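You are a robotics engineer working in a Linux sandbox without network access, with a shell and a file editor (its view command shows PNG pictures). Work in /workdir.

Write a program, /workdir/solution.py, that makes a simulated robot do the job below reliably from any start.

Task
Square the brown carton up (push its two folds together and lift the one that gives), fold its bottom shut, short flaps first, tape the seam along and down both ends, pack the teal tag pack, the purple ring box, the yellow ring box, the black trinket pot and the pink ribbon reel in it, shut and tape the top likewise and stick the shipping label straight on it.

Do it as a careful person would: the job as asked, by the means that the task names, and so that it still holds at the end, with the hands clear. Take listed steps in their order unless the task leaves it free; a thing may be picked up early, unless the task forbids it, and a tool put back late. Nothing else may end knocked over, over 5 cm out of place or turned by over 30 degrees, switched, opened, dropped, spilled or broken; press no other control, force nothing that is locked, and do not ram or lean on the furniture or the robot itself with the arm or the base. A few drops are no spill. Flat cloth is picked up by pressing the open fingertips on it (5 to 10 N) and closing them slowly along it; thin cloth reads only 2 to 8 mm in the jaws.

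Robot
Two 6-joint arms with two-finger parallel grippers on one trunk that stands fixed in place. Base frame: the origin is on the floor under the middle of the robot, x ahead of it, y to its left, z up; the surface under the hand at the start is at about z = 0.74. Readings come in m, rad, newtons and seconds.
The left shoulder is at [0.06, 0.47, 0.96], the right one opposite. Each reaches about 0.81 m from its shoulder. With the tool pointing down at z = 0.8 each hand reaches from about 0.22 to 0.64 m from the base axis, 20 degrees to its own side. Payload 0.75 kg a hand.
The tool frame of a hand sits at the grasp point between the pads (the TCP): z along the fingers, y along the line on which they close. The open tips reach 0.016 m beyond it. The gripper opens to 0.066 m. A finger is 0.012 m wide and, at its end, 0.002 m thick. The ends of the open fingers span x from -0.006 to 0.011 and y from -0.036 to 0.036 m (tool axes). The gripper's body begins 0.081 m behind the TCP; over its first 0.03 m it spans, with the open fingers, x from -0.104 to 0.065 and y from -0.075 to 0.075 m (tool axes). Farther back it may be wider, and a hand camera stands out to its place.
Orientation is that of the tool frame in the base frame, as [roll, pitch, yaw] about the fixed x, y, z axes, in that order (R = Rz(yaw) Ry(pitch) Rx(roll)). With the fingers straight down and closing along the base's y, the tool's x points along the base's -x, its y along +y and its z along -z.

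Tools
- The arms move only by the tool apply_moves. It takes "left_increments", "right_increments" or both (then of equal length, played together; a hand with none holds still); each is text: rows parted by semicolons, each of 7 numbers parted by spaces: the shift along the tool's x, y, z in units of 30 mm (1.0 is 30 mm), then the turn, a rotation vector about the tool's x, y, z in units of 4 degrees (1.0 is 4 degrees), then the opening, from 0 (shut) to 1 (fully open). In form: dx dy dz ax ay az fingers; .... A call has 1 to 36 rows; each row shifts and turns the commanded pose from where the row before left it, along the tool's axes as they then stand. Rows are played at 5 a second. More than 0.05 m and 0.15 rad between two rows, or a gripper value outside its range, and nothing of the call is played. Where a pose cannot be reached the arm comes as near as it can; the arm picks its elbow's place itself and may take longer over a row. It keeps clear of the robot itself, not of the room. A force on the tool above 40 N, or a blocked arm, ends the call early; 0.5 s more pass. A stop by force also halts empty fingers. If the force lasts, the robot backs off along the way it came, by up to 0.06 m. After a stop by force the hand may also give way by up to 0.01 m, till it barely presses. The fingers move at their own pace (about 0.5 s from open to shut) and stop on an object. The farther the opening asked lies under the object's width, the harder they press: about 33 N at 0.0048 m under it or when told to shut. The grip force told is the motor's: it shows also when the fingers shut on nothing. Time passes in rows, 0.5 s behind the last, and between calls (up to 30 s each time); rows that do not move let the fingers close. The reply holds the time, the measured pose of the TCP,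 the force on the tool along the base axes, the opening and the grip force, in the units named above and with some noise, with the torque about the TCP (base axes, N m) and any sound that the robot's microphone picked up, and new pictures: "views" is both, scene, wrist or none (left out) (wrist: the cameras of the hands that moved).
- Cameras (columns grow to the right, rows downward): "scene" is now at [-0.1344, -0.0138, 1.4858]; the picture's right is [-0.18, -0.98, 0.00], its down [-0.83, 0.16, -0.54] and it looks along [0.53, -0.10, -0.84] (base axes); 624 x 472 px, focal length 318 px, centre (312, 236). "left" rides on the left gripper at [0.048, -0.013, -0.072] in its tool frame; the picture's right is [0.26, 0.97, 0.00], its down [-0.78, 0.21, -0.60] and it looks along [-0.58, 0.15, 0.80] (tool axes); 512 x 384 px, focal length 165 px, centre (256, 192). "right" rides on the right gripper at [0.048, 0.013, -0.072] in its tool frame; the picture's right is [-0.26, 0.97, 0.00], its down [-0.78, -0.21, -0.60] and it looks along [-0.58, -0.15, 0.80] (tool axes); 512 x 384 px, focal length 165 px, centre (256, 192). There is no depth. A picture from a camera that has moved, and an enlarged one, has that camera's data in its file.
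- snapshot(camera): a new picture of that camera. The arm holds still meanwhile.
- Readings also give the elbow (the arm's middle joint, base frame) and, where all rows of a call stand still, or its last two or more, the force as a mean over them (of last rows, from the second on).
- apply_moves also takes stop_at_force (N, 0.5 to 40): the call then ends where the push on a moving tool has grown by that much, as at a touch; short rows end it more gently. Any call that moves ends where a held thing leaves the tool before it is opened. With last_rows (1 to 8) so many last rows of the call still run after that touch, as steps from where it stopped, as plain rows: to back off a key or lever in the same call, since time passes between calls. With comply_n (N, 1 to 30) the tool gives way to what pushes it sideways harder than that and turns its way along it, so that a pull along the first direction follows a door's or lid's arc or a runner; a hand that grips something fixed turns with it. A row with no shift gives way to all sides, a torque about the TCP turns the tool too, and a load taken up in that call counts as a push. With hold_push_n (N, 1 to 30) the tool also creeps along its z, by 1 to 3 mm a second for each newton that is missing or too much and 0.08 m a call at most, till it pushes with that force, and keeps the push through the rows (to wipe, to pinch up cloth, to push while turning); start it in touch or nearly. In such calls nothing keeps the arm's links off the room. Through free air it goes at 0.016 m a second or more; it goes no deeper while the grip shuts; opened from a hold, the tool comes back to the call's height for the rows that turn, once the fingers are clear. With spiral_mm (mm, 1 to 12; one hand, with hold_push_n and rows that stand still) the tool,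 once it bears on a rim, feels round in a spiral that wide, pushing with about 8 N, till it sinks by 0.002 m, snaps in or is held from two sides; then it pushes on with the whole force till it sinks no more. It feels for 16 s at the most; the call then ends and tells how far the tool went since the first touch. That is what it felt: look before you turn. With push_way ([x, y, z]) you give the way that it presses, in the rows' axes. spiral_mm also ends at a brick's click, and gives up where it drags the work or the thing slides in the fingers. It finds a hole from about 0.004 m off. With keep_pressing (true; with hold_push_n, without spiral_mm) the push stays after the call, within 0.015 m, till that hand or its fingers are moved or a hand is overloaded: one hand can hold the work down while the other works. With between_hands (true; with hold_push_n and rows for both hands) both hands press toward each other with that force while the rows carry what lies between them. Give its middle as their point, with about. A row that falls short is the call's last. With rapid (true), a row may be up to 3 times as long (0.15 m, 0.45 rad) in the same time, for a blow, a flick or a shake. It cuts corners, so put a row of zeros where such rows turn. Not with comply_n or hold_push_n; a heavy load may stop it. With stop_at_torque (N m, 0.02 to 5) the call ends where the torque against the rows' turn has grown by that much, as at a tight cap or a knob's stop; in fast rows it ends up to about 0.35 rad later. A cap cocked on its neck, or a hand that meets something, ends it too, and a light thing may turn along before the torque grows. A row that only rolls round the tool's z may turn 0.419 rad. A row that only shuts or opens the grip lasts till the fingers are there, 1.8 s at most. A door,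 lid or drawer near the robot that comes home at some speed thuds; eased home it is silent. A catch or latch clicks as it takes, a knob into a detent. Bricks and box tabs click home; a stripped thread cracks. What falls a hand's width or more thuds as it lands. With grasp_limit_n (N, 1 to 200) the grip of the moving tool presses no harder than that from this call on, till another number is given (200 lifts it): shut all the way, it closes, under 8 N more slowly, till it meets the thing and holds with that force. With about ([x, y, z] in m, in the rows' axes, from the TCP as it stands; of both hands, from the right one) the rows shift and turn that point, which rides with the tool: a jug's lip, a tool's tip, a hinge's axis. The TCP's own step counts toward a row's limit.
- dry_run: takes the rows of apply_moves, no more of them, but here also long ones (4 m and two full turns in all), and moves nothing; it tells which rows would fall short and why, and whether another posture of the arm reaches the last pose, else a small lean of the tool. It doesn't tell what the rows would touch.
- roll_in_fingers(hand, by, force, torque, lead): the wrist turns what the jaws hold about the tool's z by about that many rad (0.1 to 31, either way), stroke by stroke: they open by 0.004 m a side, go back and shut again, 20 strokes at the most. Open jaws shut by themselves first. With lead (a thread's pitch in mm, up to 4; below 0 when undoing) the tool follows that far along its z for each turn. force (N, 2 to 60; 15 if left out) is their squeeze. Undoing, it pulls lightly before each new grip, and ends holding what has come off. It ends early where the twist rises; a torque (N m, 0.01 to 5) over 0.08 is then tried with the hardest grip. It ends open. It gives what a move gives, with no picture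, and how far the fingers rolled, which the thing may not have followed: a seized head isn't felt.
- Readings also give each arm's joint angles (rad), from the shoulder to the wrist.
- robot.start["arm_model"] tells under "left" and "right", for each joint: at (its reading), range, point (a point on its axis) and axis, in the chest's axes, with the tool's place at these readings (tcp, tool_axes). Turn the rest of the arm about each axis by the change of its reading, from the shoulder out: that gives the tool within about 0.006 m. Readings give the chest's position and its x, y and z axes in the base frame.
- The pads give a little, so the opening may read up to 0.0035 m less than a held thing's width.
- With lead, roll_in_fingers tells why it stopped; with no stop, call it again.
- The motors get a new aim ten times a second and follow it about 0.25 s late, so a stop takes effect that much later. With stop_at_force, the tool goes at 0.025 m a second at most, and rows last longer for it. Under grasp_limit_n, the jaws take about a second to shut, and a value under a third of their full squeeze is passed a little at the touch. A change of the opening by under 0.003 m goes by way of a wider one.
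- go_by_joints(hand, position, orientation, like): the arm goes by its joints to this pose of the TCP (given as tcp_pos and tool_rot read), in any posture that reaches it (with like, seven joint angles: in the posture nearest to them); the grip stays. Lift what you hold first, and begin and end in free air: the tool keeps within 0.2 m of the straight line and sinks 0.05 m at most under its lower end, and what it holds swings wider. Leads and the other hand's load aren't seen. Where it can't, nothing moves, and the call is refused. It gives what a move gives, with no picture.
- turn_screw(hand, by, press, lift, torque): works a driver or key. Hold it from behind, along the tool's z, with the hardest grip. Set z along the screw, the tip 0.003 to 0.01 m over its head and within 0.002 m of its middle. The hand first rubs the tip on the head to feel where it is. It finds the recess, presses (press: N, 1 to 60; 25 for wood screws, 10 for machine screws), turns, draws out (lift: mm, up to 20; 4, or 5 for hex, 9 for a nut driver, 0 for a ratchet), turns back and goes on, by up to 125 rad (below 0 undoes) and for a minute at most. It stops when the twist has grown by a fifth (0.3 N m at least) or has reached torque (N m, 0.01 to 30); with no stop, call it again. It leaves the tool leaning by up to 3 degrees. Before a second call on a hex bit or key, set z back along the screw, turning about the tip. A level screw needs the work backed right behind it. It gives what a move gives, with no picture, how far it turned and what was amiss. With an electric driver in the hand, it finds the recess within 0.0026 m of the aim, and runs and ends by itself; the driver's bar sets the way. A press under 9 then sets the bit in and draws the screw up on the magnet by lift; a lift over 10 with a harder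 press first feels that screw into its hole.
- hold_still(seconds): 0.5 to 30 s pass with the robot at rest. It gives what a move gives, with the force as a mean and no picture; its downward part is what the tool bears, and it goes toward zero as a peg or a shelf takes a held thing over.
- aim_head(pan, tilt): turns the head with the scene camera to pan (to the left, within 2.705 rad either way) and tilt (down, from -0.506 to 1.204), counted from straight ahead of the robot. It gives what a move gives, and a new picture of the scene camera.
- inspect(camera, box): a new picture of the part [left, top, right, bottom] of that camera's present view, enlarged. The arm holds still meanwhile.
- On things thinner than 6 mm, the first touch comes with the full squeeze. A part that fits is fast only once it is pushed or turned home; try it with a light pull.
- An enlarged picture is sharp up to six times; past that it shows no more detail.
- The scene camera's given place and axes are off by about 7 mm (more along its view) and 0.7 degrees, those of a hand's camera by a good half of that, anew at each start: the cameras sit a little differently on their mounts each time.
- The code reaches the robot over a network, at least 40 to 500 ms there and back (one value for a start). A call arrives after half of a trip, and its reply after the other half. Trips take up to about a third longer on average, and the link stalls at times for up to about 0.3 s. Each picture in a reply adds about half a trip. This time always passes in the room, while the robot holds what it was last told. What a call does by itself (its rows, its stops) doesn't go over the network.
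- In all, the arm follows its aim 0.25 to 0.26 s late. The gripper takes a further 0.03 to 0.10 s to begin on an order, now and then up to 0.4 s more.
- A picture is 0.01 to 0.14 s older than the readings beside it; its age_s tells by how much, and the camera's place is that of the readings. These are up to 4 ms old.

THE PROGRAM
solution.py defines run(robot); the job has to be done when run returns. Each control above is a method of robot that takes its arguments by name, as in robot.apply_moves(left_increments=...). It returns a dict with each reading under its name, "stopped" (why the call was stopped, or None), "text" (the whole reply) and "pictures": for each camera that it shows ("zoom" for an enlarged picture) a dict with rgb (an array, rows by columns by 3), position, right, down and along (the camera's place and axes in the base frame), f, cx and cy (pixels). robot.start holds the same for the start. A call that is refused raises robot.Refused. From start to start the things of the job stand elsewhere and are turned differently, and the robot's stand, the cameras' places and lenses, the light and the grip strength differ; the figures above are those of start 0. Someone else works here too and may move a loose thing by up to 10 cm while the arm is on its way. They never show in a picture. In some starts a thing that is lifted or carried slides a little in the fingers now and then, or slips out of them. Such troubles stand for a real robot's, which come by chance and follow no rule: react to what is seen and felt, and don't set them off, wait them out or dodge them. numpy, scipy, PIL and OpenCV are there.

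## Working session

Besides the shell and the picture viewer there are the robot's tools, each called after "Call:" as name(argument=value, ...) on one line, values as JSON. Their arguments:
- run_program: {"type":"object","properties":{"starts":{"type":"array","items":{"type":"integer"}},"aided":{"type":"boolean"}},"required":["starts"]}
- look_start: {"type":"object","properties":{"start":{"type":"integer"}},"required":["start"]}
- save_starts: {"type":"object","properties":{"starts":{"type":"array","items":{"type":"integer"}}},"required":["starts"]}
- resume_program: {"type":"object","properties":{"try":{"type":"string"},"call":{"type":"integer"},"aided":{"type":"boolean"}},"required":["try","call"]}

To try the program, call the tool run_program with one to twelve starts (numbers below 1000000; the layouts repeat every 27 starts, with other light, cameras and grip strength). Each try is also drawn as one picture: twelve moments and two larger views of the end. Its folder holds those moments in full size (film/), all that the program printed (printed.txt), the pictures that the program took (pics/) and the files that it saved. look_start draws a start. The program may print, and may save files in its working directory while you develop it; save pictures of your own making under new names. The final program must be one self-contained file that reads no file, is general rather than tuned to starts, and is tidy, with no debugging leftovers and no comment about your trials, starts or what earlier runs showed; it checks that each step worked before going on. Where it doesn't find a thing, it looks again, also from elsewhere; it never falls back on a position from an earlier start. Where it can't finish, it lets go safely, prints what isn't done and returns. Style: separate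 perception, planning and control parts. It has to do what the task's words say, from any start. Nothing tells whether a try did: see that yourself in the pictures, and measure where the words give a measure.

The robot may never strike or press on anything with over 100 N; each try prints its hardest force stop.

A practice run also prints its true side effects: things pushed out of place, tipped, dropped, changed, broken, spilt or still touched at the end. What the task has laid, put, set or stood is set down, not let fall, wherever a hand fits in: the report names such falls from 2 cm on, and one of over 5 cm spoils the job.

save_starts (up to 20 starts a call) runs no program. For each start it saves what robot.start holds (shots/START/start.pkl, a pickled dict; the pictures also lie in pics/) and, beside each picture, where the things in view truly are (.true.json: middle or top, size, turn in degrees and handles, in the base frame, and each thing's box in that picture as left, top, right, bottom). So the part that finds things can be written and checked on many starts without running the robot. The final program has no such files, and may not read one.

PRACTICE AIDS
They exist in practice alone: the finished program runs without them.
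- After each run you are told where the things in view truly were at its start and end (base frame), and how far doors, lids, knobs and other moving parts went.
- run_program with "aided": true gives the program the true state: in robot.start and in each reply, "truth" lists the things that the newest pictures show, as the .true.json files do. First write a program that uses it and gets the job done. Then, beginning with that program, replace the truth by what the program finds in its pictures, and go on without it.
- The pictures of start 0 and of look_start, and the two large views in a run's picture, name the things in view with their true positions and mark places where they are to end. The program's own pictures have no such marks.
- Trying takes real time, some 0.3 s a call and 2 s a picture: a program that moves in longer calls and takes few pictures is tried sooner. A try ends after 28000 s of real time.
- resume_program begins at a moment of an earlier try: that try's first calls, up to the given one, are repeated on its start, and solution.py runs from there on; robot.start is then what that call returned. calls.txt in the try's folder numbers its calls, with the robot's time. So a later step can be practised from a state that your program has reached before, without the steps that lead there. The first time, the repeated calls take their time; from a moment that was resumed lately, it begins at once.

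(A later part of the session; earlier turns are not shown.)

```bash
cd /workdir && ls && wc -l src/*.py
```

```text
build.py
dry.py
exp
geo.py
lg
lib.py
mont.py
old
p0000.pic
pics
py
runs
shots
solution.py
src
start0
tmp
tr.py
v0000_1.jpg
v0000_2.jpg
vt.py
   232 src/a_geom.py
   234 src/b_control.py
   217 src/c_cameras.py
   201 src/d_edges.py
   264 src/e_things.py
   298 src/m_plan.py
    61 src/n_gun.py
   853 src/p_job.py
   170 src/z_dev.py
  2530 total
```

```bash
cd /workdir && cat src/p_job.py | sed -n 1,420p
```

```text
# ======================================================================================
# The job
# ======================================================================================

def both(pose, hands=HANDS):
    return {hand: pose(hand) for hand in hands}


class Job:
    """Each step looks at the work and says whether it is done; if not, it takes the next action toward that."""

    def __init__(self, robot):
        self.driver = Driver(robot)
        self.eyes = Eyes(self.driver)
        self.carton = Carton('lying', 0.42, -0.12, rad(-90), 2)
        self.goods = {}  # by name, the frames of those that are not yet packed
        self.board = self.label = self.gun = self.places = None
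        self.gun_aside = np.zeros(3)  # how far the tape gun has been laid out of the way
        self.roller = None  # while the tape gun is held
        self.held = None  # while a good is held: the hand, the good and the grip that it was taken with
        self.doubted = None  # where the last look before a grip did not show the good
        self.creased = False  # whether the upper short flaps have been folded far in
        self.pressed = False  # whether the label has been pressed down

    def steps(self):
        packing = [('pack the ' + good.name, lambda good=good: self.pack(good), 8) for good in GOODS]
        return [('calibrate the cameras', self.calibrate, 3), ('find the things', self.survey, 2),
                ('square the carton up', self.square_up, 12), ('shut and tape the bottom', self.seal, 10),
                ('turn the carton over', self.turn_over, 7), ('open the top', self.open_top, 7), *packing,
                ('shut and tape the top', self.seal, 10), ('stick the label on', self.stick_label, 4)]

    @property
    def closing(self):
        return self.places.closing[self.carton.stance]

    def persist(self, step, rounds):
        for _ in range(rounds):
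            try:
                self.mark()  # DEV
                if step():
                    return True
            except Trouble as trouble:
                print('Trying again, as %s.' % trouble)
                if not self.withdraw():
                    break
        return False

    # ---- Getting out of the way, and looking ----

    def park(self, hands=HANDS):
        self.driver.glide(both(lambda hand: PARKED * MIRROR[hand], hands))

    def clear_off(self, hands=HANDS):
        """Draw the hands back along their fingers, lift them over the work and park them."""
        def way(hand):
            arm = self.driver.arms[hand]
            if np.abs(arm.posture - PARKED * MIRROR[hand]).max() < 0.1:
                return [arm.posture]
            back = arm.model.carried(arm.posture, -0.05 * arm.aim.R[:, 2])
            return [back, arm.model.carried(back, max(0, 1.02 - arm.model.tool(back).p[2]) * Z), PARKED * MIRROR[hand]]

        self.driver.glide(both(way, hands))

    def withdraw(self):
        """Put back what is held, let go of the carton and park. Says whether that was done."""
        for _ in range(3):
            try:
                if self.roller:
                    self.put_gun_back()
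                if self.held:
                    self.put_good_back()
                for hand, arm in self.driver.arms.items():
                    if arm.opening < 0.03:
                        self.driver.grip(hand, min(OPEN, max(0.035, arm.width + 0.012)))
                self.clear_off()
                return True
            except Trouble as trouble:
                print('Withdrawing again, as %s.' % trouble)
        return False

    def views(self, point, radius, hands=HANDS):
        """Pictures of a place: as things stand, then with the free hands out of the way, then from those hands."""
        yield self.eyes.zoom(point, radius)
        if hands:
            self.clear_off(hands)
        yield self.eyes.zoom(point, radius + 0.05)
        for hand in hands:
            self.driver.glide({hand: SURVEY[2 if SIDE[hand] * point[1] < 0.3 else 0] * MIRROR[hand]})
            picture = self.eyes.look(hand)
            self.park([hand])
            yield picture

    def see(self, thing, centre, reach, hands=HANDS):
        floor = self.floor if isinstance(thing, Good) else lambda point: centre[2]
        for picture in self.views(centre + thing.height * Z, reach + 0.06, hands):
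            frame, quality = thing.find(picture, centre, reach, floor)
            if quality > 0.4:
                return frame
        raise Trouble('the %s is not to be seen' % thing.name)

    def floor(self, point):
        on_board = self.board is None or np.all(np.abs(self.board.local(point)[:2]) < BOARD_HALF[:2])
        return TABLE + BOARD_HEIGHT * on_board

    def see_carton(self, *others, free=HANDS):
        """Look for the carton as it is expected, then farther around and also as the others."""
        expected = self.carton
        found, quality = find_carton(self.eyes.zoom(expected.mouth.p, 0.2), [expected], 0.03, rad(10))
        if quality < 0.52 or not found.is_at(expected.place, 0.025, 12):
            for picture in self.views(expected.walls.p, 0.3, free):
                found, quality = find_carton(picture, [expected, *others], 0.16, rad(45))
                if quality > 0.4:
                    found, quality = max((found, quality), find_carton(self.eyes.zoom(found.mouth.p, 0.2), [found], 0.01, 0.05),
                                         key=lambda result: result[1])
                if quality > 0.45:
                    break
            else:
                raise Trouble('the carton is not to be seen')
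        self.carton = found
        self.told(found, quality)  # DEV
        return found

    def confirm_carton(self):
        """With the hands about to touch the carton, make sure that it's still where it was seen."""
        now = carton_now(self.eyes.zoom(self.carton.mouth.p, 0.27), self.carton)
        if not now.is_at(self.carton.place, 0.012, 5):
            self.carton = now
            raise Trouble('the carton is no longer where it was seen')

    def calibrate(self):
        self.eyes.aim_head(-0.12, 0.88)
        shots = []
        for posture in SURVEY:
            self.driver.glide(both(lambda hand: posture * MIRROR[hand]))
            self.driver.call('hold_still', seconds=0.5)
            shots += [self.eyes.raw(hand) for hand in HANDS]
        self.park()
        for point, radius in (((0.7, -0.1, 0.87), 0.17), ((0.47, 0.17, 0.77), 0.17), ((0.45, -0.3, 0.76), 0.22)):
            shots.append(self.eyes.raw('scene', self.eyes.box_around(vec(*point), radius)))
        return self.eyes.learn(shots) < 0.012

    def survey(self):
        self.goods = {good.name: self.see(good, vec(0.42, 0.16, TABLE), 0.18) for good in GOODS}
        middle = np.mean([frame.p for frame in self.goods.values()], 0)
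        for picture in self.views(middle, 0.2):
            board, quality = fit_rigid(Edges(picture), BOARD, level(*middle[:2], 0), 0.05, math.pi / 2)
            if quality > 0.45:
                self.board, self.places = board, Places(board)
                self.label = self.see(LABEL, vec(0.62, 0.15, TABLE + FEEDER_HEIGHT), 0.16)
                self.gun = self.see(GUN, vec(0.5, -0.5, TABLE), 0.2)
                return True
        raise Trouble('the board is not to be seen')

    # ---- Squaring the carton up ----

    def square_up(self):
        other = Carton('upended', *self.places.shearing.p[:2], 0, 35) if self.carton.stance == 'lying' else \
            Carton('lying', 0, 0, 0, 30).at(self.places.flat)
        carton = self.see_carton(other)
        if carton.stance == 'upended':
            if abs(carton.shear - 90) < 7:
                return True
            self.pinch()
            self.shear()
        elif carton.shear > 23 and carton.is_at(self.places.flat.shifted(0.04 * X), 0.06, 20):
            self.stand_up()
            self.see_carton(free=[])
            self.pinch(['left'])
            self.shear()
        elif carton.shear > 9 and carton.is_at(self.places.flat, 0.05, 20):
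            self.squeeze()
        elif self.places.gun_shift(self.gun).any() and not self.gun_aside.any():
            self.take_gun()
            self.put_gun_back(self.places.gun_shift(self.gun))
        elif not self.places.is_laid_out(carton.place) or not self.eyes.calibration.touches:
            self.drag()
        elif carton.far > -12:
            self.bend_flap()
        else:
            self.lift_fold()
        return False

    def drag(self):
        """Slide the flat carton to the work place under the finger tips; their height on it refines the calibration."""
        d, start, goal = self.driver, self.carton.place, self.places.flat
        leans = drag_leans(start, goal)
        if 'right' not in leans:
            raise Trouble('the carton is out of reach')
        if 'left' not in leans:
            goal = start.shifted(goal.at(DRAG_SPOTS['left']) - start.at(DRAG_SPOTS['left']))

        def tips(sheet, up=0.0):
            return both(lambda hand: drag_pose(sheet, hand, leans[hand], up), leans)

        d.glide({hand: [tips(start, 0.12)[hand], tips(start, 0.04)[hand]] for hand in leans}, opening=SHUT)
        self.confirm_carton()
        ways = both(lambda hand: np.linalg.norm(goal.at(DRAG_SPOTS[hand]) - start.at(DRAG_SPOTS[hand])) + 0.005, leans)
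        press = both(lambda hand: -(4 + 9 * ways[hand] / max(ways.values())) * Z, leans)
        d.go(tips(start, 0.012), speed=0.08)
        d.move(tips(start), speed=0.05)
        d.move(tips(start), push=press)
        ends = both(lambda hand: goal.at(start.local(d.arms[hand].pose.p)), leans)
        aims = tips(goal)
        for _ in range(3):
            d.move(aims, push=press, speed=0.05, rest=1)
            print('  short', [((ends[h] - d.arms[h].pose.p) * 1000).round() for h in leans])  # DEV
            aims = both(lambda hand: aims[hand].shifted((ends[hand] - d.arms[hand].pose.p) * (1, 1, 0)), leans)
        d.move(tips(goal), push=press, speed=0.05, rest=1)
        self.show('dragged', leans)  # DEV
        touches = both(lambda hand: (d.arms[hand].read_joints, lowest_spot(d.arms[hand].pose.R), goal.at(DRAG_SPOTS[hand])[2]), leans)
        print('  touch', {h: round(1000 * (d.arms[h].pose.at(t[1])[2] - t[2]), 1) for h, t in touches.items()}, leans)  # DEV
        d.go(tips(goal, 0.05))
        self.carton = self.carton.at(goal)
        if self.carton.shear < 7:
            self.eyes.calibration.touches.update(touches)
            self.eyes.refit()

    def slip_under_flap(self):
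        """Feel with the right hand's lower finger for the gap between the two layers of flaps."""
        d, sheet = self.driver, self.carton.place
        for up in (0, 0.0015, -0.0015, 0.003):
            for radius in (0.085, 0.08):
                d.go({'right': flap_scoop(sheet, radius, up=up)}, speed=0.04, rest=1)
            d.move({'right': flap_scoop(sheet, 0.064, up=up)}, speed=0.025, rest=1)
            self.show('under %s' % up, ['right'])  # DEV
            if (d.right.aim.p - d.right.pose.p) @ sheet.R[:, 1] < 0.007:
                return
        raise Trouble('the finger does not get under the flap')

    def bend_flap(self):
        """Bend the upper left flap up, so that the one under it can be held down."""
        d, sheet = self.driver, self.carton.place
        d.glide({'left': wall_pin(sheet, -0.09, 0.13), 'right': flap_scoop(sheet, 0.09, up=0.1, x=0.05)}, opening={'left': 0.04, 'right': OPEN})
        d.go({'left': wall_pin(sheet, -0.025, 0.04), 'right': flap_scoop(sheet, 0.09, up=0.054)})
        self.confirm_carton()
        d.go({'left': wall_pin(sheet, -0.025, 0.016), 'right': flap_scoop(sheet, 0.09, up=0.014)}, speed=0.08)
        d.move({'left': wall_pin(sheet, -0.025, 0)}, speed=0.05)
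        d.move({'left': wall_pin(sheet, -0.025, 0)}, push={'left': -14 * Z})
        self.slip_under_flap()
        d.move({'right': [flap_scoop(sheet, 0.06, angle) for angle in (8, 25, 45, 60)]}, speed=0.05, rest=5)
        d.move({'right': [flap_scoop(sheet, 0.06, 45), flap_scoop(sheet, 0.065, 25), flap_scoop(sheet, 0.1, 10)]}, speed=0.05)
        d.go({'left': wall_pin(sheet, -0.04, 0.11), 'right': flap_scoop(sheet, 0.095, up=0.1, x=0.2)})
        self.carton = self.carton.but(far=-20)

    def lift_fold(self):
        """Hold the lower layer down and lift the right fold, which gives, out of the dead flat."""
        d, sheet = self.driver, self.carton.place
        d.glide({'left': [flap_pin(sheet, -0.135, 0.12), flap_pin(sheet, -0.135, 0.05)],
                 'right': [fold_scoop(sheet, 0.16, up=0.12), fold_scoop(sheet, 0.162, up=0.05)]},
                opening={'left': SHUT, 'right': OPEN})
        self.confirm_carton()
        d.go({'left': flap_pin(sheet, -0.135, 0.012), 'right': fold_scoop(sheet, 0.162, up=0.012)}, speed=0.06)
        d.go({'left': flap_pin(sheet, -0.128, 0.004), 'right': fold_scoop(sheet, 0.162, up=0.004)}, speed=0.04)
        d.move({'left': [flap_pin(sheet, -0.11, 0.004), flap_pin(sheet, -0.11, 0)]}, speed=0.04)
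        d.move({'left': flap_pin(sheet, -0.11, 0)}, push={'left': -16 * Z})
        d.go({'right': fold_scoop(sheet, 0.16)}, speed=0.03, rest=1)
        d.move({'right': fold_scoop(sheet, 0.145)}, speed=0.04)
        self.show('under', ['right'])  # DEV
        arc = ((0.145, 5), (0.143, 10), (0.139, 20), (0.136, 35), (0.136, 50))
        d.move({'right': [fold_scoop(sheet, *spot) for spot in arc]}, speed=0.05)
        self.show('lifted')  # DEV
        d.move({'right': [fold_scoop(sheet, 0.136, angle) for angle in (35, 20)]}, speed=0.05)
        d.move({'right': [fold_scoop(sheet, 0.14, 8), fold_scoop(sheet, 0.17, up=0.027, lean=35)]}, speed=0.06)
        d.go({'left': [flap_pin(sheet, -0.14, 0.012), flap_pin(sheet, -0.14, 0.1)], 'right': fold_scoop(sheet, 0.19, up=0.09, lean=10)})
        self.carton = self.carton.but(shear=16)

    def squeeze(self):
        """Push the two folds together until the carton is square, and let it spring back."""
        d, sheet, rest = self.driver, self.carton.place, self.carton.shear
        pushes = {'left': left_fold_push, 'right': right_fold_push}

        def push(hand, shear):
            return pushes[hand](sheet.shifted(np.interp(shear, (30, 60), (0, 1)) * self.places.slide), shear)

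        d.glide({'left': [left_fold_push(sheet, rest, 0.013, 0.12), left_fold_push(sheet, rest, 0.013, 0.05)],
                 'right': [right_fold_push(sheet, rest, 0.015).shifted(up * Z) for up in (0.09, 0.05)]}, opening={'left': SHUT, 'right': 0.044})
        self.confirm_carton()
        d.go({'left': left_fold_push(sheet, rest, 0.01, 0.001), 'right': right_fold_push(sheet, rest, 0.012)}, speed=0.05)
        for force, shears in ((3, [rest]), (5, [rest + 5, 30, 45]), (2, [60, 75, 84] + [84] * 8 + [75, 60, 45]), (0, [30])):
            d.move(both(lambda hand: [push(hand, shear) for shear in shears]),
                   speed=0.06, push=both(lambda hand: SIDE[hand] * force * sheet.R[:, 0]))
        aside = right_fold_push(sheet, 30, 0.02)
        d.go({'left': [left_fold_push(sheet, 30, 0.01, 0.008), left_fold_push(sheet, 30, 0.015, 0.15)], 'right': [aside, aside.shifted(0.08 * Z)]})
        self.carton = self.carton.but(shear=31)

    def stand_up(self):
        """Take the lying carton by its upper long flap and stand it on its top flaps. The hand keeps its hold."""
        d, carton = self.driver, self.carton
        grip = flap_grip(carton, 'right', 0, 33).shifted(0.002 * Z)
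        before = grip.shifted(0.004 * Z - 0.037 * carton.place.R[:, 1])
        d.glide({'left': PARKED * MIRROR['left'], 'right': before.shifted(0.07 * Z)}, opening=0.05)
        self.confirm_carton()
        d.go({'right': before})
        d.go({'right': grip}, speed=0.05)
        spot = carton.mouth.local(grip.p)
        d.move({'right': [(Pose(tipped(carton, tilt).at(spot), grip.R), opening)
                          for tilt, opening in ((4, 0.03), (9, 0.016), (14, 0.007), (16, SHUT))]}, speed=0.08, rest=2)
        self.check_pinch(['right'])
        held = carton.mouth.inv() @ flap_grip(carton, 'right', 3)
        path = [mouth @ held for mouth in raising(carton, self.places.shearing)]
        d.move({'right': path}, speed=0.1, rest=3)
        self.show('hanging', ['right'])  # DEV
        d.move({'right': path[-1].shifted(-0.04 * Z)}, speed=0.05)
        self.carton = Carton('upended', 0, 0, 0, carton.shear + 4, far=carton.far).at(self.places.shearing)
        d.move({'right': path[-1].shifted(-0.007 * Z)}, speed=0.05)

    def pinch(self, hands=HANDS):
        """Take hold of the standing carton's long flaps."""
        d, carton = self.driver, self.carton
        rests = both(lambda hand: -getattr(carton, hand))

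        def way(hand, lean):
            grip = flap_grip(carton, hand, rests[hand] + 4, lean)
            out = carton.mouth.R @ vec(0, SIDE[hand] * sin(rests[hand]), cos(rests[hand]))
            return [grip.shifted(0.06 * out + 0.04 * Z + 0.04 * SIDE[hand] * Y), grip.shifted(0.055 * out), grip.shifted(0.04 * out), grip]

        def least_lean(hand):
            leans = max(28, rests[hand] + 3) + vec(0, 8, 16, 24)
            return next((lean for lean in leans if ARMS[hand].reaches(way(hand, lean))), leans[-1])

        leans = both(least_lean)
        ways = both(lambda hand: way(hand, leans[hand]), hands)
        d.glide({hand: poses[:2] for hand, poses in ways.items()}, opening=0.05)
        self.confirm_carton()
        d.go({hand: poses[2] for hand, poses in ways.items()})
        d.go({hand: poses[3] for hand, poses in ways.items()}, speed=0.06)

        def closing(hand):
            splays = np.interp((0.4, 0.68, 0.92, 1), (0, 1), (rests[hand], leans[hand] - 3))
            if hand not in hands:
                return [flap_grip(carton, hand, splay) for splay in splays]
            return [(flap_grip(carton, hand, splay, leans[hand]), opening) for splay, opening in zip(splays, (0.03, 0.015, 0.006, SHUT))]

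        d.move(both(closing), rest=2)
        self.check_pinch(HANDS)
        self.carton = carton.but(left=3 - leans['left'], right=3 - leans['right'])

    def check_pinch(self, hands):
        print('  pinch', [round(self.driver.arms[hand].width * 1000, 1) for hand in hands])  # DEV
        if not all(0.0008 < self.driver.arms[hand].width < 0.012 for hand in hands):
            raise Trouble('a flap is not in the fingers')

    def shape(self, *stages, up=0.004, **options):
        """With both long flaps pinched, take the carton through the given stages, a little off the table."""
        self.driver.move(both(lambda hand: [flap_grip(stage, hand, -getattr(stage, hand)).shifted(up * Z) for stage in stages]), **options)
        self.carton = stages[-1]

    def shear(self):
        """Shear the pinched carton well past square, as it springs back, and bring it to the closing place."""
        carton = self.carton.but(left=-25, right=-25).at(self.places.shearing)
        peak = 152 if carton.shear < 90 else 70
        self.shape(*(carton.but(shear=shear) for shear in np.linspace(carton.shear, peak, 8)), speed=0.05, rest=24)
        self.shape(*(carton.but(shear=shear) for shear in np.linspace(peak, 90, 5)), speed=0.05)
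        self.splay(self.closing)

    def splay(self, place, left=72, right=102):
        """Bend the pinched long flaps outward, so that they stay out of the way, and leave the carton at the place."""
        start, up = self.carton, 0.09 if self.carton.stance == 'upright' else 0.004
        self.shape(start, up=up, speed=0.08)
        self.shape(start.at(self.closing), up=up, speed=0.06)
        self.shape(*(self.carton.but(left=start.left - share * (left + start.left), right=start.right - share * (right + start.right))
                     for share in np.linspace(0.2, 1, 5)), up=up, rest=12)
        eased = self.carton.but(left=-0.53 * left - 2, right=-0.53 * right - 4)
        self.shape(eased.but(left=(eased.left - left) / 2, right=(eased.right - right) / 2), eased, up=up)
        self.set_down(place, min(up, 0.03))

    def set_down(self, place, up):
        """Carry the pinched carton to the place and let go."""
        d, carton = self.driver, self.carton.at(place)
        self.shape(carton, up=up, speed=0.1)
        self.shape(carton, up=0.001, speed=0.06)
        d.move(both(lambda hand: (d.arms[hand].aim, 0.04)), rest=2)
        d.go(both(lambda hand: d.arms[hand].aim.backed(0.06)))
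        self.clear_off()

    # ---- Shutting and taping ----

    def seal(self):
        carton = self.see_carton()
        if min(carton.left, carton.right) > 80:
            if not carton.is_at(self.closing, 0.025, 8):
                self.carry(carton, 0 * Z, -10, 60, 0.02)
            elif self.is_taped():
                return True
            else:
                self.driver.glide({'left': straddle(carton.mouth, 0.07)}, opening=OPEN)
                self.confirm_carton()
                self.bear_down(straddle(carton.mouth, 0))
                self.tape()
        elif max(carton.left, carton.right) > 20:
            self.fold()
            self.tape()
        elif carton.left > -15 or carton.right > -35:
            self.pinch()
            self.splay(self.closing)
        elif not carton.is_at(self.closing, 0.025, 8):
            self.pinch()
            self.set_down(self.closing, 0.006)
        elif carton.near < 52 or not self.creased:
            self.crease_short_flaps()
        else:
            self.fold()
            self.tape()
        return False

    def crease_short_flaps(self):
        """Fold the short flaps far in, so that they stay half shut."""
        d, mouth = self.driver, self.carton.mouth
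        starts = both(lambda hand: -40) if self.carton.stance == 'upright' else {'left': 0, 'right': min(0, self.carton.far)}

        def push(hand, angle, out=0.0, up=0.0):
            return short_flap_push(mouth, hand, angle, 1, np.interp(angle, (0, 60, 135), (32, 23, 15 if hand == 'left' else 21)), out, up)

        d.glide(both(lambda hand: [push(hand, starts[hand], 0.028, 0.05).shifted(back * (Z + SIDE[hand] * Y)) for back in (0.05, 0)]), opening=SHUT)
        self.confirm_carton()
        d.go(both(lambda hand: push(hand, starts[hand], 0.028)))
        d.move(both(lambda hand: [push(hand, angle) for angle in (starts[hand], 0, 20, 40, 60, 80, 100, 115, 127)]), speed=0.08, rest=15)
        self.show('creased')  # DEV
        self.creased = max(d.left.lag, d.right.lag) < 0.02
        d.move(both(lambda hand: [push(hand, angle) for angle in (105, 85, 65, 45)]), speed=0.08)
```

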